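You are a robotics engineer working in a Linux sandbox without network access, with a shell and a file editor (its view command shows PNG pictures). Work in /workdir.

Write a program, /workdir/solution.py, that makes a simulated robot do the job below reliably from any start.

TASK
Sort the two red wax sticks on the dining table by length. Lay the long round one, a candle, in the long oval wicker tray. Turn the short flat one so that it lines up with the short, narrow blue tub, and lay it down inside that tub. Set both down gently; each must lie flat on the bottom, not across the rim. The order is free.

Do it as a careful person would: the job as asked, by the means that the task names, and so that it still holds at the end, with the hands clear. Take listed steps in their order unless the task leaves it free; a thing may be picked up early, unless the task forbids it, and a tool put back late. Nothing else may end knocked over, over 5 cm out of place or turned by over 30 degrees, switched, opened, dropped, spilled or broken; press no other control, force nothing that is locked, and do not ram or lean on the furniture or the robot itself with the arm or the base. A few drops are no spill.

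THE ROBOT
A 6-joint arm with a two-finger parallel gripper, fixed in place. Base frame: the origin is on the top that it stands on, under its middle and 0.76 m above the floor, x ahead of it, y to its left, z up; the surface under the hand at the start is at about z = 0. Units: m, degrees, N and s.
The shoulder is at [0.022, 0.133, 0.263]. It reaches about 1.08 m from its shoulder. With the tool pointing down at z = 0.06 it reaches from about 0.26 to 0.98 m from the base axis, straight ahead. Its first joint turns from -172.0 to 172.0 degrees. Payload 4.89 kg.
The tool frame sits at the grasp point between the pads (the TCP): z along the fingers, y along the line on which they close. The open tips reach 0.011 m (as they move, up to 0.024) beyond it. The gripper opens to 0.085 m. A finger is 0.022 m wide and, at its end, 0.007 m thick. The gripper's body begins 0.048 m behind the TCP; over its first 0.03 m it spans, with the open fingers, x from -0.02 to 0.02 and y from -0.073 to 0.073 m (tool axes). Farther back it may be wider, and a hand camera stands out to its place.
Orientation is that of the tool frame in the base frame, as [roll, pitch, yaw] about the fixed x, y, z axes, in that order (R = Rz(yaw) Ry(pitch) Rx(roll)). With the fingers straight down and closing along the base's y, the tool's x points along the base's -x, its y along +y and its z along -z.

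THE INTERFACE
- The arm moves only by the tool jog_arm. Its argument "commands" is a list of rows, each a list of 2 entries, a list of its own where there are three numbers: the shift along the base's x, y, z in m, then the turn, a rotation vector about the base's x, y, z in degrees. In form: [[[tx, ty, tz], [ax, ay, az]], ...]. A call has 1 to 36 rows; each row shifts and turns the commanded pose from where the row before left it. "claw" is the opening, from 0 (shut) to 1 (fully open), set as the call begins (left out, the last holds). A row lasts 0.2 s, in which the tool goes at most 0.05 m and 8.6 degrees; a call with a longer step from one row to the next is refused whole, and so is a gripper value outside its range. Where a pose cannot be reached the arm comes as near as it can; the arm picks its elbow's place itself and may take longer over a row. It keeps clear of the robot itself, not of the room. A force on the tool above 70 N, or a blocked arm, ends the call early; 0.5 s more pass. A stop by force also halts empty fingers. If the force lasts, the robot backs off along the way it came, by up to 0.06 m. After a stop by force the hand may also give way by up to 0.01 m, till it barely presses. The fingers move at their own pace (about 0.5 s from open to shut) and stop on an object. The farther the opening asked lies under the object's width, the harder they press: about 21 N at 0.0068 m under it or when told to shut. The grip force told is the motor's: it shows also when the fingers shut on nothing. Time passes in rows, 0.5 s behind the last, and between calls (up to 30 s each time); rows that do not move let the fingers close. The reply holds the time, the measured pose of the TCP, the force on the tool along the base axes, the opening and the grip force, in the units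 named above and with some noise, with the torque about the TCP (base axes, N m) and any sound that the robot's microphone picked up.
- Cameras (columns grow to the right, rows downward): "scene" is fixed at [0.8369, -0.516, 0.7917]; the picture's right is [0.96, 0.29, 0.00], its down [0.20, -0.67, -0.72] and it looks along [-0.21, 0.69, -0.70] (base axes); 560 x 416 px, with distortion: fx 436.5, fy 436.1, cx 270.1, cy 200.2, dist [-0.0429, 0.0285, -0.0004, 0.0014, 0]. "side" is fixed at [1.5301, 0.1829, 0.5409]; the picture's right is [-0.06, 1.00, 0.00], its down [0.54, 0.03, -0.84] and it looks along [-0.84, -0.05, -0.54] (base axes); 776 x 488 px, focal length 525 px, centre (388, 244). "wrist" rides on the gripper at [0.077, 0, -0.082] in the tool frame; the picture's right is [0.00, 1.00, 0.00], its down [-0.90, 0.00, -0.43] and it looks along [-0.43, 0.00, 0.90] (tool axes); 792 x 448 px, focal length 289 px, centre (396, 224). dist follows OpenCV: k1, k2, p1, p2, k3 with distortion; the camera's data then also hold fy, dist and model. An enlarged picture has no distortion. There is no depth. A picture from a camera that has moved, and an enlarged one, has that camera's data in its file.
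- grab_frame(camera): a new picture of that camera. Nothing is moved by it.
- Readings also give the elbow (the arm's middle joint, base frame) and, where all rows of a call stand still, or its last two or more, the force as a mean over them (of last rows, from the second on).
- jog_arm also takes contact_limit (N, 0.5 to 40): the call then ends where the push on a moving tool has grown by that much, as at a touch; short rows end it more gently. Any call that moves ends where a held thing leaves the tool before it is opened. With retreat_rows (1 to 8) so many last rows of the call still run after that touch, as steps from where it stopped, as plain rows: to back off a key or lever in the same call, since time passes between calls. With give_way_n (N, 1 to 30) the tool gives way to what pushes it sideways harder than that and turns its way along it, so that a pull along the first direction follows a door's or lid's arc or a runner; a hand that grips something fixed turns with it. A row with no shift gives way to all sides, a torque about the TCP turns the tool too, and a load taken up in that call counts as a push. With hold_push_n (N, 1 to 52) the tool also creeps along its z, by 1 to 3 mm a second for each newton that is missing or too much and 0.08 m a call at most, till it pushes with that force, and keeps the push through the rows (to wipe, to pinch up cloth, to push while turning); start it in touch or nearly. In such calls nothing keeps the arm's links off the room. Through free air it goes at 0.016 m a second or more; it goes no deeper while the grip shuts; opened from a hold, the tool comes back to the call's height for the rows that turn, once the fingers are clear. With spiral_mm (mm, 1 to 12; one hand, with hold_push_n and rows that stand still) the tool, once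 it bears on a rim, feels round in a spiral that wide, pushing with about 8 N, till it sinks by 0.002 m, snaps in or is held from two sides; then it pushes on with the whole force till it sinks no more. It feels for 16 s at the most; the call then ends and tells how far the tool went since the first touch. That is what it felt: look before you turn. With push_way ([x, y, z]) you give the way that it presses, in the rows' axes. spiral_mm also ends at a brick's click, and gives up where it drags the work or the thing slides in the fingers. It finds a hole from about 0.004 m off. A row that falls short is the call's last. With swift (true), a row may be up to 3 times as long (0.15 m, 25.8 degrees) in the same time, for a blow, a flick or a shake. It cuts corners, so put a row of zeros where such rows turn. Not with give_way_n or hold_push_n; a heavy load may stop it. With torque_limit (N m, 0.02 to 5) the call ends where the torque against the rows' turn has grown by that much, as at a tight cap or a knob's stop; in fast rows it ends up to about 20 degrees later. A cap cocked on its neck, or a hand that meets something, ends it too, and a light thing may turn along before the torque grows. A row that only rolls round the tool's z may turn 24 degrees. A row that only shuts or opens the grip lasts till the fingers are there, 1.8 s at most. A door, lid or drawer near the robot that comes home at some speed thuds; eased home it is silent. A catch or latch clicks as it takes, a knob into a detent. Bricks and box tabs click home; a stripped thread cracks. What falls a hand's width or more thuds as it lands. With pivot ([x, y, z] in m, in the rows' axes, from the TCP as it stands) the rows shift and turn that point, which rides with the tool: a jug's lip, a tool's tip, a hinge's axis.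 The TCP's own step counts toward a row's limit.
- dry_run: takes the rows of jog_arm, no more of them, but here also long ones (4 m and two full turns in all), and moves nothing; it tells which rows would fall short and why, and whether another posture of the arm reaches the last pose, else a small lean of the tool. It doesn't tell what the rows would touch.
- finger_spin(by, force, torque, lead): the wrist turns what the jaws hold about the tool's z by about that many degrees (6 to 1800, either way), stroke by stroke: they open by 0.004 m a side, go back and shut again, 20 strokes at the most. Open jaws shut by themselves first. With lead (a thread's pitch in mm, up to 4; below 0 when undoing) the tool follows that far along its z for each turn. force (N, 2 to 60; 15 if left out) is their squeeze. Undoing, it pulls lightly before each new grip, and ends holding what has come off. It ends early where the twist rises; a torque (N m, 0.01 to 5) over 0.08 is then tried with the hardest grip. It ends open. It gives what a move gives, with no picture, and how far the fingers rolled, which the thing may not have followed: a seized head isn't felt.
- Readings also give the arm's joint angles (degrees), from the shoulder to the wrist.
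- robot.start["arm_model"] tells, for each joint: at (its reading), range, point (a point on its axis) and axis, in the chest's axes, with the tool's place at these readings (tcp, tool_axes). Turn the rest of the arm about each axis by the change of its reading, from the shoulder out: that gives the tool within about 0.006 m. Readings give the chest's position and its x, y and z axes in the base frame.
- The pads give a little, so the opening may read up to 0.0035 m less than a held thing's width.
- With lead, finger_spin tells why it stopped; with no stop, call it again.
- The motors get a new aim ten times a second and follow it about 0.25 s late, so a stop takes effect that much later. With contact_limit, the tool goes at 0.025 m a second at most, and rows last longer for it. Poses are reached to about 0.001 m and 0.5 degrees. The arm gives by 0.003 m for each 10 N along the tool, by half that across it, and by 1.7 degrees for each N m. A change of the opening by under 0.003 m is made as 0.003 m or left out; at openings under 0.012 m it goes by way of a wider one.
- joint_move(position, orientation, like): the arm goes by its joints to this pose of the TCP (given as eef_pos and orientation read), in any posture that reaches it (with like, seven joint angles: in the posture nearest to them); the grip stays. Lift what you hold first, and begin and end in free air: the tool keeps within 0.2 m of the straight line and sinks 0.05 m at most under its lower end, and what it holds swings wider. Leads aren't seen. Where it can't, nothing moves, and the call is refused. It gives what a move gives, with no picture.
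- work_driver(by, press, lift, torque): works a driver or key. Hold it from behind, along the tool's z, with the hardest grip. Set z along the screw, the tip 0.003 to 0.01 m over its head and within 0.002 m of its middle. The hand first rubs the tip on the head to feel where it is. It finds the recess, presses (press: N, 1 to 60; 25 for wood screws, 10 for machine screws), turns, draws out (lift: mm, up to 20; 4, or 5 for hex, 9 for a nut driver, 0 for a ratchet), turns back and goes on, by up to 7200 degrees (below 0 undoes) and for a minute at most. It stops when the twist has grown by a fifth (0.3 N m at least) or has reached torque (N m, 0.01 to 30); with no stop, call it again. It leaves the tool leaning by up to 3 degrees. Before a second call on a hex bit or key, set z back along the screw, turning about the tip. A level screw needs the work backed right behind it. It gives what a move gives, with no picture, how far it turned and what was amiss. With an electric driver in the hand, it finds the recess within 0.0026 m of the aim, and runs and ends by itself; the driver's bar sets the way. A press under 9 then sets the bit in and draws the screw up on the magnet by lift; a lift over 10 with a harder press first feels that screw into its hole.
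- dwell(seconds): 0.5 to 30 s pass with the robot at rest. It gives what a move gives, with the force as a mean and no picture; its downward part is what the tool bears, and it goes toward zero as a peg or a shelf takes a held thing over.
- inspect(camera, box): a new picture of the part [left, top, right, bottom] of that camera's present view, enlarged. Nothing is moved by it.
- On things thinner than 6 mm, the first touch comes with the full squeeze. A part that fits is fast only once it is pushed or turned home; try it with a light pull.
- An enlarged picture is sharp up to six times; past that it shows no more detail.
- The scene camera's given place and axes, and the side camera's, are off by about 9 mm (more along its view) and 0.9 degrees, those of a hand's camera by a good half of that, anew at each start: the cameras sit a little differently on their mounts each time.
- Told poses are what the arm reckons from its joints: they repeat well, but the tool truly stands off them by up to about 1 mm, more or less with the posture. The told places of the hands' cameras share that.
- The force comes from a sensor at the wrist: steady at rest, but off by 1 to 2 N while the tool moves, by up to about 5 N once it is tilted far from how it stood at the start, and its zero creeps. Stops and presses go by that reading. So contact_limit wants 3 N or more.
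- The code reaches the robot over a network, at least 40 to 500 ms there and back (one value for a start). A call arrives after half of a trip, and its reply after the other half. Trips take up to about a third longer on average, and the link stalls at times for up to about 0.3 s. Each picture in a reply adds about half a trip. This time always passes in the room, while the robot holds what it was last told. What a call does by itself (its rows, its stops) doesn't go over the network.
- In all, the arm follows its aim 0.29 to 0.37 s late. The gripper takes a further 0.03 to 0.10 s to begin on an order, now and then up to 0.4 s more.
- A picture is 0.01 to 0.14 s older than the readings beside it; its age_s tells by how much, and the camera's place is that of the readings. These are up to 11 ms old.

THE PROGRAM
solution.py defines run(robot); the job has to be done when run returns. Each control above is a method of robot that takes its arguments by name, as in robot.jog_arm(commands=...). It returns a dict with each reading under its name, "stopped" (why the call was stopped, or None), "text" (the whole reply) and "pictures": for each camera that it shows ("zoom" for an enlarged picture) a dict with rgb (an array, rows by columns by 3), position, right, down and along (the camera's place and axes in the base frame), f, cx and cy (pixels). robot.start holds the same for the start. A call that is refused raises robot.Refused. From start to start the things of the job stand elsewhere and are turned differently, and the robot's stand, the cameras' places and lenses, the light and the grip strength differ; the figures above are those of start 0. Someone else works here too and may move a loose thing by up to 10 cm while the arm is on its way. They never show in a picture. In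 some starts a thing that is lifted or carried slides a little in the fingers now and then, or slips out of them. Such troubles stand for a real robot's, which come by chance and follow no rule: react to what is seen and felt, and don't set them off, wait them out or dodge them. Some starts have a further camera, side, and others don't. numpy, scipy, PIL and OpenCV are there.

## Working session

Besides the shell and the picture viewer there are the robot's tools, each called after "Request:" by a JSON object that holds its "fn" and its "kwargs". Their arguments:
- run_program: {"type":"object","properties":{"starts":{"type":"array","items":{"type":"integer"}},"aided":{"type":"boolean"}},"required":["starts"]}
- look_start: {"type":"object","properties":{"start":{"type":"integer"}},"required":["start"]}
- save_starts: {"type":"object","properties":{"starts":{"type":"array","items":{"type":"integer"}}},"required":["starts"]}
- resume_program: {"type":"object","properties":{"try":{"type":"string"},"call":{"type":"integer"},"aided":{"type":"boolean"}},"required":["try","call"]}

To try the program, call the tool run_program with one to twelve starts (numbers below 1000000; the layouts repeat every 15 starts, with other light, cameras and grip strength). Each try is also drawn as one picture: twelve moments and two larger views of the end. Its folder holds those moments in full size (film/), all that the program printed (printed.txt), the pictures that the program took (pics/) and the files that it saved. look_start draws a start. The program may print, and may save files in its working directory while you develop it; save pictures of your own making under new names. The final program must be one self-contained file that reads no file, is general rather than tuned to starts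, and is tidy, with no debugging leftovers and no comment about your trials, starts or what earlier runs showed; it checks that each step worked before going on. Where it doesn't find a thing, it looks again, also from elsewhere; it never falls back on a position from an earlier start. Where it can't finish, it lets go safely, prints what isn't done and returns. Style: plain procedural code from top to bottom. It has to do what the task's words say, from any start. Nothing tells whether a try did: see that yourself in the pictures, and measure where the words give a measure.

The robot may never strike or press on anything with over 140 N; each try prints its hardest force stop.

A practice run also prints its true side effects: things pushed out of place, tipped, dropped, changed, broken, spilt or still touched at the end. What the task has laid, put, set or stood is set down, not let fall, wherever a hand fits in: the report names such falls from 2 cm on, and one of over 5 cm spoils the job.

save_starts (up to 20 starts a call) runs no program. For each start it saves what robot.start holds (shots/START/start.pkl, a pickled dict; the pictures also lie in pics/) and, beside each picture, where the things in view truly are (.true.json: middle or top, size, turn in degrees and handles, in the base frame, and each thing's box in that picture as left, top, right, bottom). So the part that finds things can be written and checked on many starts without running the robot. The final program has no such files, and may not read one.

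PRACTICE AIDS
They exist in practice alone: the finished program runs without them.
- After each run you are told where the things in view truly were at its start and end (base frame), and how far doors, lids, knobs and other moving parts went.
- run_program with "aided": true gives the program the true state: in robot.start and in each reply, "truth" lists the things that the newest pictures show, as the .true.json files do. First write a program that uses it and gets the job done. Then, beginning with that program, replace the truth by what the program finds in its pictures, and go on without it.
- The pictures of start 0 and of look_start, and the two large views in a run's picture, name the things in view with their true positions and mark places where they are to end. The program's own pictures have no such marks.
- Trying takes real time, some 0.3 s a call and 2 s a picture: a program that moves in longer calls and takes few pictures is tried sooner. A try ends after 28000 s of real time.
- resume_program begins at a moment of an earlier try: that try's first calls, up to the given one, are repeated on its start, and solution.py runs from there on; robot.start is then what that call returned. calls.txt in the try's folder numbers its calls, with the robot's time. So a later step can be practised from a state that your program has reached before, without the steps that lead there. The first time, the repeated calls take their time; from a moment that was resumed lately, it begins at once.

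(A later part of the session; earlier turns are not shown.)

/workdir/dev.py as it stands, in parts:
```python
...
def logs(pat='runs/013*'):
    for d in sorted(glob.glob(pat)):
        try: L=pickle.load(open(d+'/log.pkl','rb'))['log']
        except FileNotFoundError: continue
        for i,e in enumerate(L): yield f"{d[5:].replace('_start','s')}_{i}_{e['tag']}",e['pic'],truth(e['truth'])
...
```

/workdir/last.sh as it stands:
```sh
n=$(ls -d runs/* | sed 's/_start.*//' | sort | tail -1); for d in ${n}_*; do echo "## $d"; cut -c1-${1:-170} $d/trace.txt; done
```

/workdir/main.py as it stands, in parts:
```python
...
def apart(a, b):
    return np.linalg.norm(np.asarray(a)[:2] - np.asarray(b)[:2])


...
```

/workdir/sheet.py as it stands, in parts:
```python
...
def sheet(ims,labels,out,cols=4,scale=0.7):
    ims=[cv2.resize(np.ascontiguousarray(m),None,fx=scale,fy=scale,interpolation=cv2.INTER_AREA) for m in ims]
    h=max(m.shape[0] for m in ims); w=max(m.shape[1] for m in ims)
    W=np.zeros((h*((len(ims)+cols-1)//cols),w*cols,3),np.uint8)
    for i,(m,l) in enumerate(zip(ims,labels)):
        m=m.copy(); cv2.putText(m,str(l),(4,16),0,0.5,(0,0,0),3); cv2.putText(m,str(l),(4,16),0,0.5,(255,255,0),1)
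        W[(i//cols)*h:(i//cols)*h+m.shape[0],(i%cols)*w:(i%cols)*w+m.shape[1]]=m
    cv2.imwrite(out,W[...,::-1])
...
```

Request:
{"fn": "run_program", "kwargs": {"starts": [30,31,34,35,36,38], "aided": true}}

```text
start 30: the program ran to its end; ended at 98 s after 69 calls; force stops 0; side effects: none; picture: runs/017_start30/film.png
truly, at the start (base frame, m): candle middle [0.492, 0.03, 0.011], turned -167.0 degrees; wicker tray top [0.995, 0.051, 0.008], turned -153.0 degrees; bottle wax stick middle [0.459, 0.369, 0.008], turned -9.0 degrees; laundry tablet tub top [0.686, -0.023, 0.004], turned 164.0 degrees; croissant middle [0.2, 0.2, 0.027], turned -160.0 degrees; slice of bread middle [0.35, 0.201, 0.007]; slice of bread middle [0.5, 0.201, 0.007]; dinner napkin middle [0.18, 0.68, 0.002], its own corners [[0.257, 0.756, 0.001], [0.251, 0.757, 0.002], [0.252, 0.751, 0.003], [0.254, 0.75, 0.004]], 26% lying open; candlestick middle [-0.07, 0.35, 0.07], turned 180.0 degrees; table fork middle [0.06, 0.67, 0.003], turned 180.0 degrees
truly, at the end (base frame, m): candle middle [0.994, 0.048, 0.019], turned -62.0 degrees; wicker tray top [0.995, 0.051, 0.008], turned -153.0 degrees; bottle wax stick middle [0.685, -0.023, 0.012], turned -16.0 degrees; laundry tablet tub top [0.686, -0.023, 0.004], turned 164.0 degrees; laundry tablet tub middle [0.686, -0.023, 0.015], turned 164.0 degrees; wicker tray middle [0.995, 0.051, 0.014], turned -153.0 degrees; slice of bread middle [0.5, 0.201, 0.007]
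The candle lies in the tray.
The stick lies in the tub.

start 31: the program ran to its end; ended at 91 s after 75 calls; force stops 0; side effects: none; picture: runs/017_start31/film.png
truly, at the start (base frame, m): candle middle [0.455, -0.06, 0.011], turned -74.0 degrees; wicker tray top [0.92, -0.002, 0.008], turned -84.0 degrees; bottle wax stick middle [0.465, 0.328, 0.008], turned -78.0 degrees; laundry tablet tub top [0.652, 0.03, 0.004], turned -15.0 degrees; laundry tablet tub middle [0.652, 0.03, 0.015], turned -15.0 degrees; slice of bread middle [0.5, 0.151, 0.007]; slice of bread middle [0.35, 0.151, 0.007]; wicker tray middle [0.92, -0.002, 0.014], turned -84.0 degrees; wine glass middle [0.7, 0.43, 0.068], turned 180.0 degrees
truly, at the end (base frame, m): candle middle [0.922, 0.005, 0.019], turned -173.0 degrees; wicker tray top [0.92, -0.002, 0.008], turned -84.0 degrees; bottle wax stick middle [0.651, 0.031, 0.012], turned -15.0 degrees; laundry tablet tub top [0.652, 0.03, 0.004], turned -15.0 degrees; laundry tablet tub middle [0.652, 0.03, 0.015], turned -15.0 degrees; slice of bread middle [0.5, 0.151, 0.007]; wicker tray middle [0.92, -0.002, 0.014], turned -84.0 degrees; slice of bread middle [0.35, 0.151, 0.007]
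The candle lies in the tray.
The stick lies in the tub.

start 34: the program ran to its end; ended at 125 s after 97 calls; force stops 0; side effects: none; picture: runs/017_start34/film.png
truly, at the start (base frame, m): candle middle [0.329, -0.114, 0.011], turned 149.0 degrees; wicker tray top [1.055, -0.018, 0.008], turned -157.0 degrees; bottle wax stick middle [0.585, 0.334, 0.008], turned 106.0 degrees; laundry tablet tub top [0.736, -0.077, 0.004], turned 139.0 degrees; laundry tablet tub middle [0.736, -0.077, 0.015], turned 139.0 degrees; slice of bread middle [0.55, 0.151, 0.007]; slice of bread middle [0.4, 0.151, 0.007]
truly, at the end (base frame, m): candle middle [1.054, -0.021, 0.019], turned 115.0 degrees; wicker tray top [1.055, -0.018, 0.008], turned -157.0 degrees; bottle wax stick middle [0.735, -0.077, 0.012], turned 140.0 degrees; laundry tablet tub top [0.736, -0.078, 0.004], turned 140.0 degrees; laundry tablet tub middle [0.736, -0.078, 0.015], turned 140.0 degrees; wicker tray middle [1.055, -0.018, 0.014], turned -157.0 degrees; slice of bread middle [0.55, 0.151, 0.007]
The candle lies in the tray.
The stick lies in the tub.

start 35: the program ran to its end; ended at 111 s after 76 calls; force stops 0; side effects: none; picture: runs/017_start35/film.png
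truly, at the start (base frame, m): candle middle [0.136, -0.27, 0.011], turned 156.0 degrees; wicker tray top [0.694, -0.629, 0.008], turned -57.0 degrees; bottle wax stick middle [0.602, -0.139, 0.008], turned 124.0 degrees; laundry tablet tub top [0.506, -0.404, 0.004], turned 29.0 degrees; slice of bread middle [0.354, -0.141, 0.007]; slice of bread middle [0.46, -0.247, 0.007]; croissant middle [0.247, -0.035, 0.027], turned 155.0 degrees; laundry tablet tub middle [0.506, -0.404, 0.015], turned 29.0 degrees; wine glass middle [0.799, -0.191, 0.068], turned 135.0 degrees
truly, at the end (base frame, m): candle middle [0.696, -0.63, 0.019], turned 32.0 degrees; wicker tray top [0.694, -0.629, 0.008], turned -57.0 degrees; bottle wax stick middle [0.504, -0.403, 0.012], turned -151.0 degrees; laundry tablet tub top [0.506, -0.404, 0.004], turned 29.0 degrees; laundry tablet tub middle [0.506, -0.404, 0.015], turned 29.0 degrees; slice of bread middle [0.46, -0.247, 0.007]; wicker tray middle [0.694, -0.629, 0.014], turned -57.0 degrees; wine glass middle [0.799, -0.191, 0.068], turned 135.0 degrees; slice of bread middle [0.354, -0.141, 0.007]
The candle lies in the tray.
The stick lies in the tub.

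start 36: the program ran to its end; ended at 115 s after 76 calls; force stops 0; side effects: none; picture: runs/017_start36/film.png
truly, at the start (base frame, m): candle middle [0.315, 0.045, 0.011], turned 125.0 degrees; wicker tray top [1.055, 0.046, 0.008], turned 81.0 degrees; bottle wax stick middle [0.626, 0.391, 0.008], turned 71.0 degrees; laundry tablet tub top [0.722, -0.1, 0.004], turned -10.0 degrees; slice of bread middle [0.4, 0.201, 0.007]; slice of bread middle [0.55, 0.201, 0.007]; croissant middle [0.25, 0.2, 0.027], turned -160.0 degrees
truly, at the end (base frame, m): candle middle [1.023, 0.047, 0.019], turned -8.0 degrees; wicker tray top [1.055, 0.046, 0.008], turned 81.0 degrees; bottle wax stick middle [0.72, -0.101, 0.012], turned -9.0 degrees; laundry tablet tub top [0.722, -0.101, 0.004], turned -10.0 degrees; laundry tablet tub middle [0.722, -0.101, 0.015], turned -10.0 degrees; wicker tray middle [1.055, 0.046, 0.014], turned 81.0 degrees; slice of bread middle [0.55, 0.201, 0.007]
The candle lies in the tray.
The stick lies in the tub.

start 38: the program ran to its end; ended at 148 s after 107 calls; force stops 0; side effects: none; picture: runs/017_start38/film.png
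truly, at the start (base frame, m): candle middle [0.399, -0.115, 0.011], turned -150.0 degrees; wicker tray top [1.038, 0.068, 0.008], turned -4.0 degrees; bottle wax stick middle [0.564, 0.319, 0.008], turned 108.0 degrees; laundry tablet tub top [0.796, -0.081, 0.004], turned -99.0 degrees
truly, at the end (base frame, m): candle middle [1.031, 0.068, 0.019], turned 85.0 degrees; wicker tray top [1.038, 0.068, 0.008], turned -4.0 degrees; bottle wax stick middle [0.796, -0.08, 0.012], turned 81.0 degrees; laundry tablet tub top [0.797, -0.081, 0.004], turned -99.0 degrees; laundry tablet tub middle [0.797, -0.081, 0.015], turned -99.0 degrees; wicker tray middle [1.038, 0.068, 0.014], turned -4.0 degrees; slice of bread middle [0.55, 0.151, 0.007]
The candle lies in the tray.
The stick lies in the tub.
```

```bash
cd /workdir && sh last.sh 150 | grep -v -E "dry every|^[0-9]+ +dry|locate (tub|tray)" | head -150
```

```text
## runs/017_start30
18 calibrate  None [3.  1.1 4.3]
22 is_done candle False true [492 30 11 -77 0]
26 locate candle [492 32 11 103 -0] true [492 30 11 -77 0]
26 plan_move candle ((-77.1 0 8 0) (28.1 0 0)) dry 2 true [492 30 11 -77 0]
36     claw 0.0 -> 21.6 26.7
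36 pick_up candle [493 30 11 -77 -0] true [493 30 11 -77 1]
43 line_up candle [991 51 34 28 8 0] true [994 52 53 28 1]
46     stop stopped in row 14: the force on the tool chan [0.9908, 0.0502, 0.0354] [0.0, 1.2, 0.3]
49     claw 30.0 -> 30.5 0.0
51 set_down candle None true [994 48 19 28 13]
54 is_done candle True true [994 48 19 28 13]
57 is_done stick False true [459 369 8 -9 0]
62 locate stick [459 370 8 171 -0] true [459 369 8 -9 0]
62 plan_move stick ((-8.6 0 0 0) (-15.8 0 0)) dry 2 true [459 369 8 -9 0]
72     claw 0.0 -> 24.8 26.5
72 pick_up stick [461 370 8 -9 -0] true [459 369 8 -9 0]
77 line_up stick [687 -23 30 -16 0 0] true [683 -22 50 -16 0] tub [686 -23 15 164 0]
80     stop stopped in row 15: the force on the tool chan [0.6871, -0.0229, 0.0308] [-0.1, 0.4, 1.0]
86     claw 38.0 -> 29.7 0.1
88     claw 26.2 -> 24.8 6.3
90     claw 29.0 -> 28.4 0.1
93 set_down stick None true [685 -23 12 -16 0] tub [686 -23 15 164 0]
96 is_done stick True true [685 -23 12 -16 0]
## runs/017_start31
14 calibrate  None [6.  1.7 0.5]
18 is_done candle False true [455 -60 11 16 0]
22 locate candle [455 -60 11 16 -0] true [455 -60 11 16 0]
22 plan_move candle ((16.5 0 0 0) (-83 0 0)) dry 2 true [455 -60 11 16 0]
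32     claw 0.0 -> 21.5 39.1
32 pick_up candle [456 -60 11 16 -0] true [455 -60 11 16 0]
38 line_up candle [919 5 35 -83 0 0] true [919 2 52 -83 1]
41     stop stopped in row 13: the force on the tool chan [0.9194, 0.0046, 0.0343] [0.4, -1.0, 0.5]
43     claw 30.0 -> 30.5 0.0
45 set_down candle None true [922 5 19 -83 13]
49 is_done candle True true [922 5 19 -83 13]
52 is_done stick False true [465 328 8 -78 0]
56 locate stick [465 328 8 102 0] true [465 328 8 -78 0]
56 plan_move stick ((-77.7 0 0 0) (-15.1 0 0)) dry 2 true [465 328 8 -78 0]
66     claw 0.0 -> 24.8 39.4
66 pick_up stick [465 327 8 -78 -0] true [465 328 8 -78 0]
70 line_up stick [652 30 32 -15 0 0] true [651 30 50 -15 0] tub [652 30 15 -15 0]
74     stop stopped in row 15: the force on the tool chan [0.6524, 0.0304, 0.0309] [0.4, -0.6, 1.1]
80     claw 38.0 -> 30.0 0.1
81     claw 26.2 -> 24.8 4.4
84     claw 29.0 -> 28.8 0.1
86 set_down stick None true [651 31 12 -15 0] tub [652 30 15 -15 0]
89 is_done stick True true [651 31 12 -15 0]
## runs/017_start34
15 calibrate  None [ 5.2 -1.4  5.2]
19 is_done candle False true [329 -114 11 239 0]
24 locate candle [329 -115 11 59 -0] true [329 -114 11 239 0]
24 plan_move candle ((-121 0 24 0) (23.6 0 0)) dry 2 true [329 -114 11 239 0]
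33     stop stopped in row 5: the force on the tool chang [0.3366, -0.1039, 0.0419] [0.2, 0.4, 0.3]
36 pick_up candle None true [404 -56 11 241 56]
41 is_done candle False true [404 -56 11 241 56]
48 locate candle [404 -57 11 61 -0] true [404 -56 11 241 56]
48 plan_move candle ((61.5 0 24 0) (25 0 0)) dry 2 true [404 -56 11 241 56]
60     claw 0.0 -> 21.6 37.5
60 pick_up candle [405 -55 11 61 -0] true [404 -56 11 241 56]
66 line_up candle [1048 -24 37 25 24 0] true [1054 -19 52 205 57]
70     stop stopped in row 14: the force on the tool chan [1.0481, -0.0242, 0.0373] [-1.4, 0.7, 2.8]
72     claw 30.0 -> 30.4 0.1
74 set_down candle None true [1054 -21 19 205 56]
78 is_done candle True true [1054 -21 19 205 56]
81 is_done stick False true [585 334 8 106 0]
85 locate stick [586 333 8 106 0] true [585 334 8 106 0]
85 plan_move stick ((-73.6 0 0 0) (-40.6 0 0)) dry 2 true [585 334 8 106 0]
96     claw 0.0 -> 24.8 37.8
96 pick_up stick [587 332 8 -74 -0] true [586 334 8 106 0]
101 line_up stick [736 -78 31 -40 -0 0] true [735 -76 50 139 1] tub [736 -77 15 139 0]
105     stop stopped in row 15: the force on the tool chan [0.7359, -0.0785, 0.0314] [-0.6, 0.7, -0.5]
111     claw 38.0 -> 30.4 0.1
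112     claw 26.2 -> 24.8 9.7
115     claw 29.0 -> 28.8 0.1
117 set_down stick None true [735 -77 12 140 0] tub [736 -78 15 140 0]
123 is_done stick True true [735 -77 12 140 0]
## runs/017_start35
14 calibrate  None [ 3.  -2.5  4.7]
21 is_done candle False true [136 -270 11 246 0]
27 locate candle [136 -271 11 66 -0] true [136 -270 11 246 0]
27 plan_move candle ((66 0 8 0) (-57.3 0 0)) dry 2 true [136 -270 11 246 0]
41     claw 0.0 -> 22.0 20.5
41 pick_up candle [135 -270 11 66 0] true [135 -269 11 246 0]
49 line_up candle [691 -629 35 -57 8 0] true [696 -632 53 122 0]
52     stop stopped in row 14: the force on the tool chan [0.6924, -0.6296, 0.0352] [-0.4, 0.1, -0.2]
55     claw 30.0 -> 30.8 0.1
57 set_down candle None true [696 -630 19 122 13]
61 is_done candle True true [696 -630 19 122 13]
64 is_done stick False true [602 -139 8 124 0]
69 locate stick [602 -141 8 124 0] true [602 -139 8 124 0]
69 plan_move stick ((-56 0 0 0) (29.5 0 0)) dry 2 true [602 -139 8 124 0]
78     claw 0.0 -> 24.9 20.1
78 pick_up stick [603 -139 8 -56 -0] true [602 -139 8 125 0]
83 line_up stick [506 -404 32 29 -0 0] true [504 -405 50 -150 1] tub [506 -404 15 29 0]
87     stop stopped in row 15: the force on the tool chan [0.5056, -0.4041, 0.0322] [-0.3, 0.1, -0.9]
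93     claw 38.0 -> 30.4 0.0
94     stop stopped in row 1: the held thing left the too [0.5056, -0.404, 0.0327] [-0.6, 0.4, 0.1]
94     claw 26.2 -> 24.9 13.7
98     claw 29.0 -> 29.3 0.0
100 set_down stick None true [504 -403 12 -151 0] tub [506 -404 15 29 0]
109 is_done stick True true [504 -403 12 -151 0]
## runs/017_start36
18 calibrate  None [ 4.2 -3.5  2. ]
24 is_done candle False true [315 45 11 215 0]
30 locate candle [314 45 11 35 -0] true [315 45 11 215 0]
30 plan_move candle ((34.7 0 -16 0) (-98.1 16 1)) dry 2 true [315 45 11 215 0]
41     claw 0.0 -> 22.0 23.0
41 pick_up candle [315 46 11 35 -0] true [315 46 11 215 0]
49 line_up candle [1017 42 37 -98 -16 16] true [1024 47 54 82 16]
53     stop stopped in row 13: the force on the tool chan [1.0174, 0.0417, 0.0373] [0.1, 0.2, 0.5]
55     claw 30.0 -> 29.9 0.0
58 set_down candle None true [1023 47 19 82 11]
64 is_done candle True true [1023 47 19 82 11]
68 is_done stick False true [626 391 8 71 0]
74 locate stick [626 390 8 71 0] true [626 391 8 71 0]
74 plan_move stick ((70.5 0 0 0) (-10.1 0 0)) dry 2 true [626 391 8 71 0]
85     claw 0.0 -> 25.2 22.6
85 pick_up stick [626 392 8 70 -0] true [626 391 8 70 0]
91 line_up stick [722 -100 30 -10 0 0] true [720 -101 50 -10 0] tub [722 -100 15 -10 0]
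96     stop stopped in row 15: the force on the tool chan [0.7217, -0.1007, 0.0308] [0.7, 0.0, 0.4]
101     claw 38.0 -> 29.6 0.0
103     stop stopped in row 1: the held thing left the too [0.7217, -0.1007, 0.0311] [0.4, 0.1, -0.1]
103     claw 26.2 -> 24.9 9.9
106     claw 29.0 -> 29.6 0.1
108 set_down stick None true [720 -101 12 -9 0] tub [722 -101 15 -10 0]
113 is_done stick True true [720 -101 12 -9 0]
## runs/017_start38
16 calibrate  None [ 1.8  2.5 13.1]
22 is_done candle False true [399 -115 11 -60 0]
28 locate candle [398 -114 11 120 -0] true [399 -115 11 -60 0]
28 plan_move candle ((-59.8 0 16 0) (-5 0 0)) dry 2 true [399 -115 11 -60 0]
32 pick_up candle None true [417 -53 11 147 165]
38 is_done candle False true [420 -47 11 147 164]
43 locate candle [420 -46 11 147 0] true [420 -47 11 147 164]
43 plan_move candle ((-32.8 0 16 0) (-5 0 0)) dry 2 true [420 -47 11 147 164]
53     claw 0.0 -> 21.6 24.7
53 pick_up candle [422 -48 11 -33 -0] true [421 -46 11 148 167]
59 line_up candle [1027 68 38 -5 16 0] true [1030 71 51 175 168]
63     stop stopped in row 14: the force on the tool chan [1.0278, 0.0676, 0.0381] [0.9, 0.8, 0.9]
65     claw 30.0 -> 30.8 0.1
68 set_down candle None true [1031 68 19 175 173]
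71 is_done candle True true [1031 68 19 175 173]
75 is_done stick False true [564 319 8 108 0]
80 locate stick [565 318 8 109 -0] true [564 319 8 108 0]
80 plan_move stick ((-71.4 0 0 0) (-98.6 0 0)) dry 2 true [564 319 8 108 0]
92     claw 0.0 -> 24.8 24.9
92 pick_up stick [565 317 8 -72 -0] true [565 319 8 109 0]
94     stop stopped in row 5: the held thing left the too [0.5931, 0.2682, 0.0696] [0.3, 1.0, 0.3]
94 line_up stick None true [570 312 8 107 0] tub [796 -81 15 -99 0]
```

Request:
{"fn": "run_program", "kwargs": {"starts": [37,39,40,41,42,43,44], "aided": true}}

```text
start 37: the program ran to its end; ended at 301 s after 689 calls; force stops 0; side effects: none; picture: runs/018_start37/film.png
truly, at the start (base frame, m): candle middle [0.519, -0.057, 0.011], turned -106.0 degrees; wicker tray top [0.972, -0.05, 0.008], turned 178.0 degrees; bottle wax stick middle [0.466, 0.35, 0.008], turned -167.0 degrees; laundry tablet tub top [0.687, -0.099, 0.004], turned -83.0 degrees; laundry tablet tub middle [0.687, -0.099, 0.015], turned -83.0 degrees; slice of bread middle [0.35, 0.151, 0.007]; slice of bread middle [0.5, 0.151, 0.007]
truly, at the end (base frame, m): candle middle [0.961, -0.054, 0.019], turned -93.0 degrees; wicker tray top [0.972, -0.05, 0.008], turned 178.0 degrees; bottle wax stick middle [0.466, 0.35, 0.008], turned -167.0 degrees; laundry tablet tub top [0.687, -0.099, 0.004], turned -83.0 degrees; wicker tray middle [0.972, -0.05, 0.014], turned 178.0 degrees; laundry tablet tub middle [0.687, -0.099, 0.015], turned -83.0 degrees; water carafe middle [1.053, 0.27, 0.095], turned 180.0 degrees
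Not done: the candle is not in the tray: the tray was not found.
Not done: the stick is not in the tub: the tub was not found.

start 39: the program ran to its end; ended at 183 s after 126 calls; force stops 0; side effects: none; picture: runs/018_start39/film.png
truly, at the start (base frame, m): candle middle [0.323, -0.12, 0.011], turned -96.0 degrees; wicker tray top [0.9, 0.05, 0.008], turned -90.0 degrees; bottle wax stick middle [0.639, 0.277, 0.008], turned 1.0 degrees; laundry tablet tub top [0.694, -0.131, 0.004], turned -22.0 degrees; slice of bread middle [0.55, 0.151, 0.007]; slice of bread middle [0.4, 0.151, 0.007]; croissant middle [0.25, 0.15, 0.027], turned -160.0 degrees; laundry tablet tub middle [0.694, -0.131, 0.015], turned -22.0 degrees; wine glass middle [0.75, 0.43, 0.068], turned 180.0 degrees
truly, at the end (base frame, m): candle middle [0.896, 0.056, 0.019], turned -179.0 degrees; wicker tray top [0.9, 0.05, 0.008], turned -90.0 degrees; bottle wax stick middle [0.692, -0.131, 0.012], turned -22.0 degrees; laundry tablet tub top [0.693, -0.133, 0.004], turned -22.0 degrees; laundry tablet tub middle [0.693, -0.133, 0.015], turned -22.0 degrees; wicker tray middle [0.9, 0.05, 0.014], turned -90.0 degrees; slice of bread middle [0.55, 0.151, 0.007]
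The candle lies in the tray.
The stick lies in the tub.

start 40: the program ran to its end; ended at 155 s after 89 calls; force stops 0; side effects: none; picture: runs/018_start40/film.png
truly, at the start (base frame, m): candle middle [0.492, -0.047, 0.011], turned -128.0 degrees; wicker tray top [0.897, -0.043, 0.008], turned -81.0 degrees; bottle wax stick middle [0.65, 0.219, 0.008], turned -62.0 degrees; laundry tablet tub top [0.65, -0.069, 0.004], turned -92.0 degrees; slice of bread middle [0.5, 0.151, 0.007]; slice of bread middle [0.35, 0.151, 0.007]; wine glass middle [0.7, 0.43, 0.068], turned 180.0 degrees; laundry tablet tub middle [0.65, -0.069, 0.015], turned -92.0 degrees
truly, at the end (base frame, m): candle middle [0.901, -0.049, 0.019], turned -173.0 degrees; wicker tray top [0.897, -0.043, 0.008], turned -81.0 degrees; bottle wax stick middle [0.651, -0.07, 0.012], turned -91.0 degrees; laundry tablet tub top [0.651, -0.069, 0.004], turned -92.0 degrees; laundry tablet tub middle [0.651, -0.069, 0.015], turned -92.0 degrees; wicker tray middle [0.897, -0.043, 0.014], turned -81.0 degrees; slice of bread middle [0.5, 0.151, 0.007]
The candle lies in the tray.
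The stick lies in the tub.

start 41: the program ran to its end; ended at 127 s after 104 calls; force stops 0; side effects: none; picture: runs/018_start41/film.png
truly, at the start (base frame, m): candle middle [0.47, -0.008, 0.011], turned -90.0 degrees; wicker tray top [0.969, -0.05, 0.008], turned 85.0 degrees; bottle wax stick middle [0.608, 0.327, 0.008], turned -78.0 degrees; laundry tablet tub top [0.628, -0.126, 0.004], turned 174.0 degrees; slice of bread middle [0.5, 0.151, 0.007]; slice of bread middle [0.35, 0.151, 0.007]; laundry tablet tub middle [0.628, -0.126, 0.015], turned 174.0 degrees; croissant middle [0.2, 0.15, 0.027], turned -160.0 degrees
truly, at the end (base frame, m): candle middle [0.938, -0.043, 0.019], turned -6.0 degrees; wicker tray top [0.969, -0.05, 0.008], turned 85.0 degrees; bottle wax stick middle [0.628, -0.126, 0.012], turned -6.0 degrees; laundry tablet tub top [0.628, -0.126, 0.004], turned 174.0 degrees; laundry tablet tub middle [0.628, -0.126, 0.015], turned 174.0 degrees; wicker tray middle [0.969, -0.05, 0.014], turned 85.0 degrees; slice of bread middle [0.5, 0.151, 0.007]
The candle lies in the tray.
The stick lies in the tub.

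start 42: the program ran to its end; ended at 116 s after 90 calls; force stops 0; side effects: none; picture: runs/018_start42/film.png
truly, at the start (base frame, m): candle middle [0.338, -0.088, 0.011], turned -87.0 degrees; wicker tray top [0.885, 0.042, 0.008], turned 88.0 degrees; bottle wax stick middle [0.595, 0.363, 0.008], turned -14.0 degrees; laundry tablet tub top [0.643, 0.154, 0.004], turned 107.0 degrees
truly, at the end (base frame, m): candle middle [0.882, 0.043, 0.019], turned -2.0 degrees; wicker tray top [0.885, 0.042, 0.008], turned 88.0 degrees; bottle wax stick middle [0.643, 0.154, 0.012], turned -74.0 degrees; laundry tablet tub top [0.643, 0.154, 0.004], turned 107.0 degrees; laundry tablet tub middle [0.643, 0.154, 0.015], turned 107.0 degrees; slice of bread middle [0.5, 0.201, 0.007]; wicker tray middle [0.885, 0.042, 0.014], turned 88.0 degrees; slice of bread middle [0.35, 0.201, 0.007]; wine glass middle [0.7, 0.48, 0.068], turned 180.0 degrees
The candle lies in the tray.
The stick lies in the tub.

start 43: the program ran to its end; ended at 165 s after 117 calls; force stops 0; side effects: none; picture: runs/018_start43/film.png
truly, at the start (base frame, m): candle middle [0.324, -0.098, 0.011], turned 14.0 degrees; wicker tray top [0.942, 0.003, 0.008], turned 16.0 degrees; bottle wax stick middle [0.495, 0.31, 0.008], turned 92.0 degrees; laundry tablet tub top [0.666, -0.091, 0.004], turned 120.0 degrees; slice of bread middle [0.5, 0.151, 0.007]; slice of bread middle [0.35, 0.151, 0.007]; wine glass middle [0.7, 0.43, 0.068], turned 180.0 degrees; croissant middle [0.2, 0.15, 0.027], turned -160.0 degrees; soup spoon middle [0.64, 0.621, 0.005], turned 180.0 degrees
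truly, at the end (base frame, m): candle middle [0.942, 0.003, 0.019], turned 105.0 degrees; wicker tray top [0.942, 0.003, 0.008], turned 16.0 degrees; bottle wax stick middle [0.665, -0.09, 0.012], turned 120.0 degrees; laundry tablet tub top [0.666, -0.091, 0.004], turned 120.0 degrees; laundry tablet tub middle [0.666, -0.091, 0.015], turned 120.0 degrees; wicker tray middle [0.942, 0.003, 0.014], turned 16.0 degrees; slice of bread middle [0.5, 0.151, 0.007]
The candle lies in the tray.
The stick lies in the tub.

start 44: the program ran to its end; ended at 118 s after 69 calls; force stops 0; side effects: none; picture: runs/018_start44/film.png
truly, at the start (base frame, m): candle middle [0.464, -0.093, 0.011], turned -83.0 degrees; wicker tray top [0.998, -0.091, 0.008], turned -176.0 degrees; bottle wax stick middle [0.576, 0.351, 0.008], turned -22.0 degrees; laundry tablet tub top [0.724, -0.078, 0.004], turned 11.0 degrees
truly, at the end (base frame, m): candle middle [0.998, -0.086, 0.019], turned -87.0 degrees; wicker tray top [0.998, -0.091, 0.008], turned -176.0 degrees; bottle wax stick middle [0.722, -0.078, 0.012], turned 11.0 degrees; laundry tablet tub top [0.724, -0.078, 0.004], turned 11.0 degrees; laundry tablet tub middle [0.724, -0.078, 0.015], turned 11.0 degrees; wicker tray middle [0.998, -0.091, 0.014], turned -176.0 degrees; slice of bread middle [0.55, 0.151, 0.007]
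The candle lies in the tray.
The stick lies in the tub.
```

```bash
cd /workdir && cut -c1-220 runs/018_start37/trace.txt | head -70; echo; tail -5 runs/018_start37/calls.txt | cut -c1-300
```

```text
4 locate tub [694 -103 15 97 0] true [687 -99 15 -83 0]
16 calibrate  None [-8.4  0.1  7.9]
22 locate tray [975 -50 15 177 0] true [972 -50 14 178 0]
22 is_done candle False true [519 -57 11 -16 0]
28 locate candle [519 -57 11 164 -0] true [519 -57 11 -16 0]
28 plan_move candle ((-15.7 0 0 0) (-3.4 0 1)) dry 2 true [519 -57 11 -16 0]
37     claw 0.0 -> 21.6 21.7
37 pick_up candle [519 -56 11 -16 0] true [519 -56 11 -16 0]
42 line_up candle [960 -50 34 -4 -0 0] true [959 -49 53 -4 1]
47     stop stopped in row 14: the force on the tool chan [0.9618, -0.0505, 0.0339] [-1.0, 0.3, 0.0]
49     claw 30.0 -> 31.0 0.3
51 set_down candle None true [961 -54 19 -3 20]
51     dry would fall short: row 1 (row 1: joint 3 at its end (1 is at the shoulder); short by 0.03 m and 0.0 degrees; another posture of the
51     dry would fall short: row 1, 2 (row 1: joint 3 at its end (1 is at the shoulder); short by 0.03 m and 0.0 degrees; another posture of 
51     dry would fall short: row 1, 2 (row 1: joint 3 at its end (1 is at the shoulder); short by 0.03 m and 0.0 degrees; another posture of 
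51 locate tray None true [972 -50 14 178 0]
51 is_done candle False true [961 -54 19 -3 20]
51     dry would fall short: row 1 (row 1: joint 3 at its end (1 is at the shoulder); short by 0.03 m and 0.0 degrees; another posture of the
51     dry would fall short: row 1 (row 1: joint 3 at its end (1 is at the shoulder); short by 0.03 m and 0.0 degrees; another posture of the
51     dry would fall short: row 1 (row 1: joint 3 at its end (1 is at the shoulder); short by 0.03 m and 0.0 degrees; another posture of the
51 locate tub None true [687 -99 15 -83 0]
51 is_done stick False true [466 350 8 -167 0]
301     SHORT [962 -50 260 -3 -0 0] [959 -50 229 -3 0 0]

685 298.1 s dry_run
686 298.4 s dry_run
687 298.8 s dry_run
688 299.1 s grab_frame
689 301.2 s jog_arm
```

View /workdir/runs/018_start37/film.png

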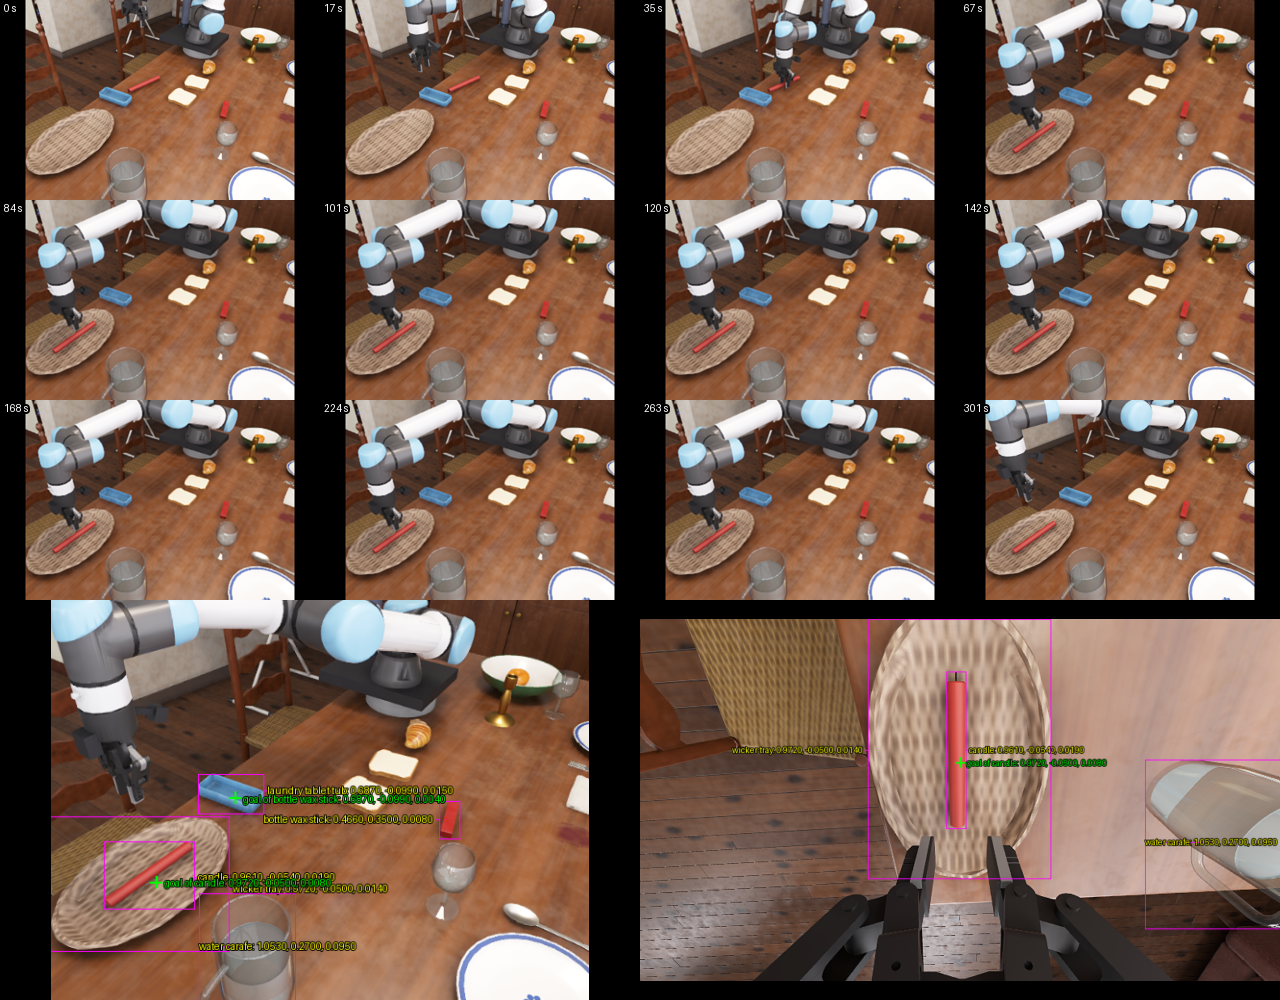

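```bash
cd /workdir && for s in 018_start39 018_start40 018_start41 018_start42 018_start43; do echo "## $s"; grep -E "plan_move|None true|held thing|SHORT|put_down" runs/$s/trace.txt | grep -v set_down | cut -c1-150; done; echo; tail -22 runs/017_start38/trace.txt | cut -c1-140; cat dev.py; cat lay.py
```

```text
## 018_start39
30 plan_move candle ((-6.04 0 -8 0) (-88.6 0 0)) dry 2 true [323 -120 11 -6 0]
43     stop stopped in row 6: the held thing left the too [0.401, -0.0975, 0.0689] [-0.5, 0.9, 0.1]
43 line_up candle None true [357 -112 11 -6 19]
44 put_down_here  None
55 plan_move candle ((-5.95 0 0 0) (-90.7 0 0)) dry 2 true [357 -112 11 -6 19]
66 pick_up candle None true [319 -29 11 115 146]
80 plan_move candle ((-65.6 0 -16 0) (-91 0 0)) dry 2 true [319 -29 11 115 146]
92     stop stopped in row 6: the held thing left the too [0.3927, -0.0236, 0.0697] [-0.2, 0.7, -0.3]
92 line_up candle None true [393 -5 11 -66 11]
94 put_down_here  None
104 plan_move candle ((-65.8 0 0 0) (-89.3 0 0)) dry 2 true [401 -2 11 -66 59]
144 plan_move stick ((0.739 0 0 0) (-22.4 0 0)) dry 2 true [639 277 8 1 0]
## 018_start40
31 plan_move candle ((-37.9 0 0 0) (-79.9 0 0)) dry 2 true [492 -47 11 -38 0]
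44 pick_up candle None true [423 -21 11 -37 28]
58 plan_move candle ((-37.5 0 0 0) (-82.7 0 0)) dry 2 true [423 -21 11 -37 28]
103 plan_move stick ((-61.8 0 0 0) (-91.6 0 0)) dry 2 true [650 219 8 -62 0]
## 018_start41
24 plan_move candle ((0.11 0 0 0) (-94.3 0 1)) dry 2 true [470 -8 11 0 0]
34     stop stopped in row 8: the held thing left the too [0.5975, -0.0193, 0.0673] [0.1, 0.2, 0.7]
34 line_up candle None true [551 -28 11 0 86]
36 put_down_here  None
43 plan_move candle ((0.0462 0 0 0) (-96.3 0 1)) dry 2 true [551 -28 11 0 86]
89 plan_move stick ((-77.6 0 0 0) (-6.27 0 0)) dry 2 true [608 327 8 -78 0]
## 018_start42
23 plan_move candle ((2.74 0 -8 0) (-91.3 0 0)) dry 2 true [338 -88 11 3 0]
34 pick_up candle None true [383 -38 11 178 140]
45 plan_move candle ((-2.63 0 0 0) (-92.7 0 0)) dry 2 true [383 -38 11 178 140]
78 plan_move stick ((-14.6 0 0 0) (-73.5 0 0)) dry 2 true [595 363 8 -14 0]
## 018_start43
28 plan_move candle ((-75.7 0 -8 0) (15.3 0 1)) dry 2 true [324 -98 11 104 0]
42     stop stopped in row 8: the held thing left the too [0.4449, -0.0788, 0.0694] [0.3, -0.7, 0.2]
42 line_up candle None true [397 -84 11 104 2]
43 put_down_here  None
54 plan_move candle ((-75 0 0 0) (15.3 0 0)) dry 2 true [397 -84 11 104 2]
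67     stop stopped in row 6: the held thing left the too [0.4782, -0.0719, 0.0677] [0.4, -0.2, 0.0]
67 line_up candle None true [452 -74 11 105 74]
69 put_down_here  None
79 plan_move candle ((-74.6 0 0 0) (15.9 0 0)) dry 2 true [452 -74 11 105 74]
118 plan_move stick ((-87.1 0 0 0) (-59.4 0 0)) dry 2 true [495 310 8 92 0]

75 is_done stick False true [564 319 8 108 0]
80 locate stick [565 318 8 109 -0] true [564 319 8 108 0]
80 plan_move stick ((-71.4 0 0 0) (-98.6 0 0)) dry 2 true [564 319 8 108 0]
92     claw 0.0 -> 24.8 24.9
92 pick_up stick [565 317 8 -72 -0] true [565 319 8 109 0]
94     stop stopped in row 5: the held thing left the too [0.5931, 0.2682, 0.0696] [0.3, 1.0, 0.3]
94 line_up stick None true [570 312 8 107 0] tub [796 -81 15 -99 0]
96 put_down_here  None
100 locate tub [796 -81 15 81 -0] true [796 -81 15 -99 0]
100 is_done stick False true [570 312 8 107 0]
105 locate stick [570 312 8 107 0] true [570 312 8 107 0]
105 plan_move stick ((-72.8 0 0 0) (-98.5 0 0)) dry 2 true [570 312 8 107 0]
116     claw 0.0 -> 24.8 24.9
116 pick_up stick [572 310 8 -73 -0] true [571 312 8 107 0]
121 line_up stick [795 -84 34 -99 -0 0] true [797 -79 47 81 1] tub [796 -81 15 -99 0]
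125     stop stopped in row 14: the force on the tool chan [0.7964, -0.0832, 0.0352] [0.5, 1.1, 0.6]
131     claw 38.0 -> 32.3 0.0
132     claw 26.2 -> 24.8 6.7
135     claw 29.0 -> 28.8 0.1
137 set_down stick None true [796 -80 12 81 0] tub [797 -81 15 -99 0]
142 locate tub [796 -81 15 81 -0] true [797 -81 15 -99 0]
146 is_done stick True true [796 -80 12 81 0]
import pickle,json,glob,cv2,numpy as np
NAMES={'candle':'candle','bottle wax stick':'stick','laundry tablet tub':'tub','wicker tray':'tray','wine glass':'glass','water carafe':'carafe'}
def truth(things):
    o={}
    for t in things:
        k=NAMES.get(t['name'])
        if not k: continue
        if 'centre' in t: o[k]=np.array([*t['centre'],t['yaw']+(90 if k=='candle' else 0),t.get('tilt',0)])
        elif k not in o: o[k]=np.array([*t['top'][:2],0.0135 if k=='tray' else 0.015,t['yaw'],0])
    return o
def shots():
    for d in sorted(glob.glob('shots/*'),key=lambda s:int(s.split('/')[1])):
        s=pickle.load(open(d+'/start.pkl','rb')); T={}
        for c in s['pictures']: T.update(truth(json.load(open(f'{d}/pics/000_{c}.true.json'))['things']))
        for c,p in s['pictures'].items(): yield d.split('/')[1]+c,p,T
def logs(pat='runs/013*'):
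    for d in sorted(glob.glob(pat)):
        try: L=pickle.load(open(d+'/log.pkl','rb'))['log']
        except FileNotFoundError: continue
        for i,e in enumerate(L): yield f"{d[5:].replace('_start','s')}_{i}_{e['tag']}",e['pic'],truth(e['truth'])
def proj(c,P):
    d=np.atleast_2d(P)-c['position']; z=d@c['along']; x=d@c['right']/z; y=d@c['down']/z
    if 'dist' in c:
        k1,k2,p1,p2,k3=c['dist']; r=x*x+y*y; s=1+k1*r+k2*r*r+k3*r**3
        x,y=x*s+2*p1*x*y+p2*(r+2*x*x),y*s+p1*(r+2*y*y)+2*p2*x*y
    return np.c_[c['cx']+c['f']*x,c['cy']+c.get('fy',c['f'])*y]
import json,glob,pickle,sys
for s in range(20):
    d=pickle.load(open(f'shots/{s}/start.pkl','rb'))
    print('==',s,d['eef_pos'],d['orientation'],d['joint angles'],d['chest position'],d['arm_model']['point'][1],{c:(p['rgb'].shape[:2],p['f'],p.get('model'), p['position'].round(2).tolist()) for c,p in d['pictures'].items()})
    seen={}
    for f in glob.glob(f'shots/{s}/pics/*.true.json'):
        for t in json.load(open(f))['things']:
            k=(t['name'],tuple(t.get('centre',t.get('top'))))
            seen[k]=t
    for k,t in sorted(seen.items()):
        print('   ',k,t.get('size'),t.get('yaw'))
```

```bash
cd /workdir && cat sheet.py && cat > t_glass.py <<'EOF'
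from dev import *
from sheet import sheet
import main as M
ims=[];labs=[]
for name,pic,T in logs('runs/01[678]*'):
    if 'locate_stick.wrist' in name and 'glass' in T and 'stick' in T:
        d=M.apart(T['glass'],T['stick'])
        print(name,round(d,3),T['stick'][[0,1,3]],T['glass'][:2])
        if d<0.2: ims.append(pic['rgb']);labs.append(name)
sheet(ims[:6],labs[:6],'pics/sheet.png',2,0.8)
EOF
python3 t_glass.py
```

```text
import pickle,sys,cv2,numpy as np
def sheet(ims,labels,out,cols=4,scale=0.7):
    ims=[cv2.resize(np.ascontiguousarray(m),None,fx=scale,fy=scale,interpolation=cv2.INTER_AREA) for m in ims]
    h=max(m.shape[0] for m in ims); w=max(m.shape[1] for m in ims)
    W=np.zeros((h*((len(ims)+cols-1)//cols),w*cols,3),np.uint8)
    for i,(m,l) in enumerate(zip(ims,labels)):
        m=m.copy(); cv2.putText(m,str(l),(4,16),0,0.5,(0,0,0),3); cv2.putText(m,str(l),(4,16),0,0.5,(255,255,0),1)
        W[(i//cols)*h:(i//cols)*h+m.shape[0],(i%cols)*w:(i%cols)*w+m.shape[1]]=m
    cv2.imwrite(out,W[...,::-1])
if __name__=='__main__':
    L=pickle.load(open(sys.argv[1],'rb'))['log']
    sheet([e['pic']['rgb'] for e in L],[f"{i} {e['tag']}" for i,e in enumerate(L)],'pics/sheet.png',5,0.5)
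016s17_24_locate_stick.wrist 0.143 [   0.611    0.398 -156.   ] [0.75 0.43]
016s18_22_locate_stick.wrist 0.13 [ 0.702  0.309 55.   ] [0.75 0.43]
017s30_17_locate_stick.wrist 0.265 [ 0.459  0.369 -9.   ] [0.7  0.48]
017s31_17_locate_stick.wrist 0.256 [  0.465   0.328 -78.   ] [0.7  0.43]
017s34_23_locate_stick.wrist 0.191 [  0.585   0.334 106.   ] [0.75 0.43]
017s35_18_locate_stick.wrist 0.204 [  0.602  -0.139 124.   ] [ 0.799 -0.191]
017s36_18_locate_stick.wrist 0.153 [ 0.626  0.391 71.   ] [0.75 0.48]
017s38_22_locate_stick.wrist 0.217 [  0.564   0.319 108.   ] [0.75 0.43]
017s38_27_locate_stick.wrist 0.215 [  0.57    0.312 107.   ] [0.75 0.43]
018s39_34_locate_stick.wrist 0.189 [0.639 0.277 1.   ] [0.75 0.43]
018s40_24_locate_stick.wrist 0.217 [  0.65    0.219 -62.   ] [0.7  0.43]
018s41_22_locate_stick.wrist 0.138 [  0.608   0.327 -78.   ] [0.7  0.43]
018s41_25_locate_stick.wrist 0.138 [  0.608   0.327 -78.   ] [0.7  0.43]
018s42_23_locate_stick.wrist 0.157 [  0.595   0.363 -14.   ] [0.7  0.48]
018s43_27_locate_stick.wrist 0.238 [ 0.495  0.31  92.   ] [0.7  0.43]
018s44_17_locate_stick.wrist 0.191 [  0.576   0.351 -22.   ] [0.75 0.43]
```

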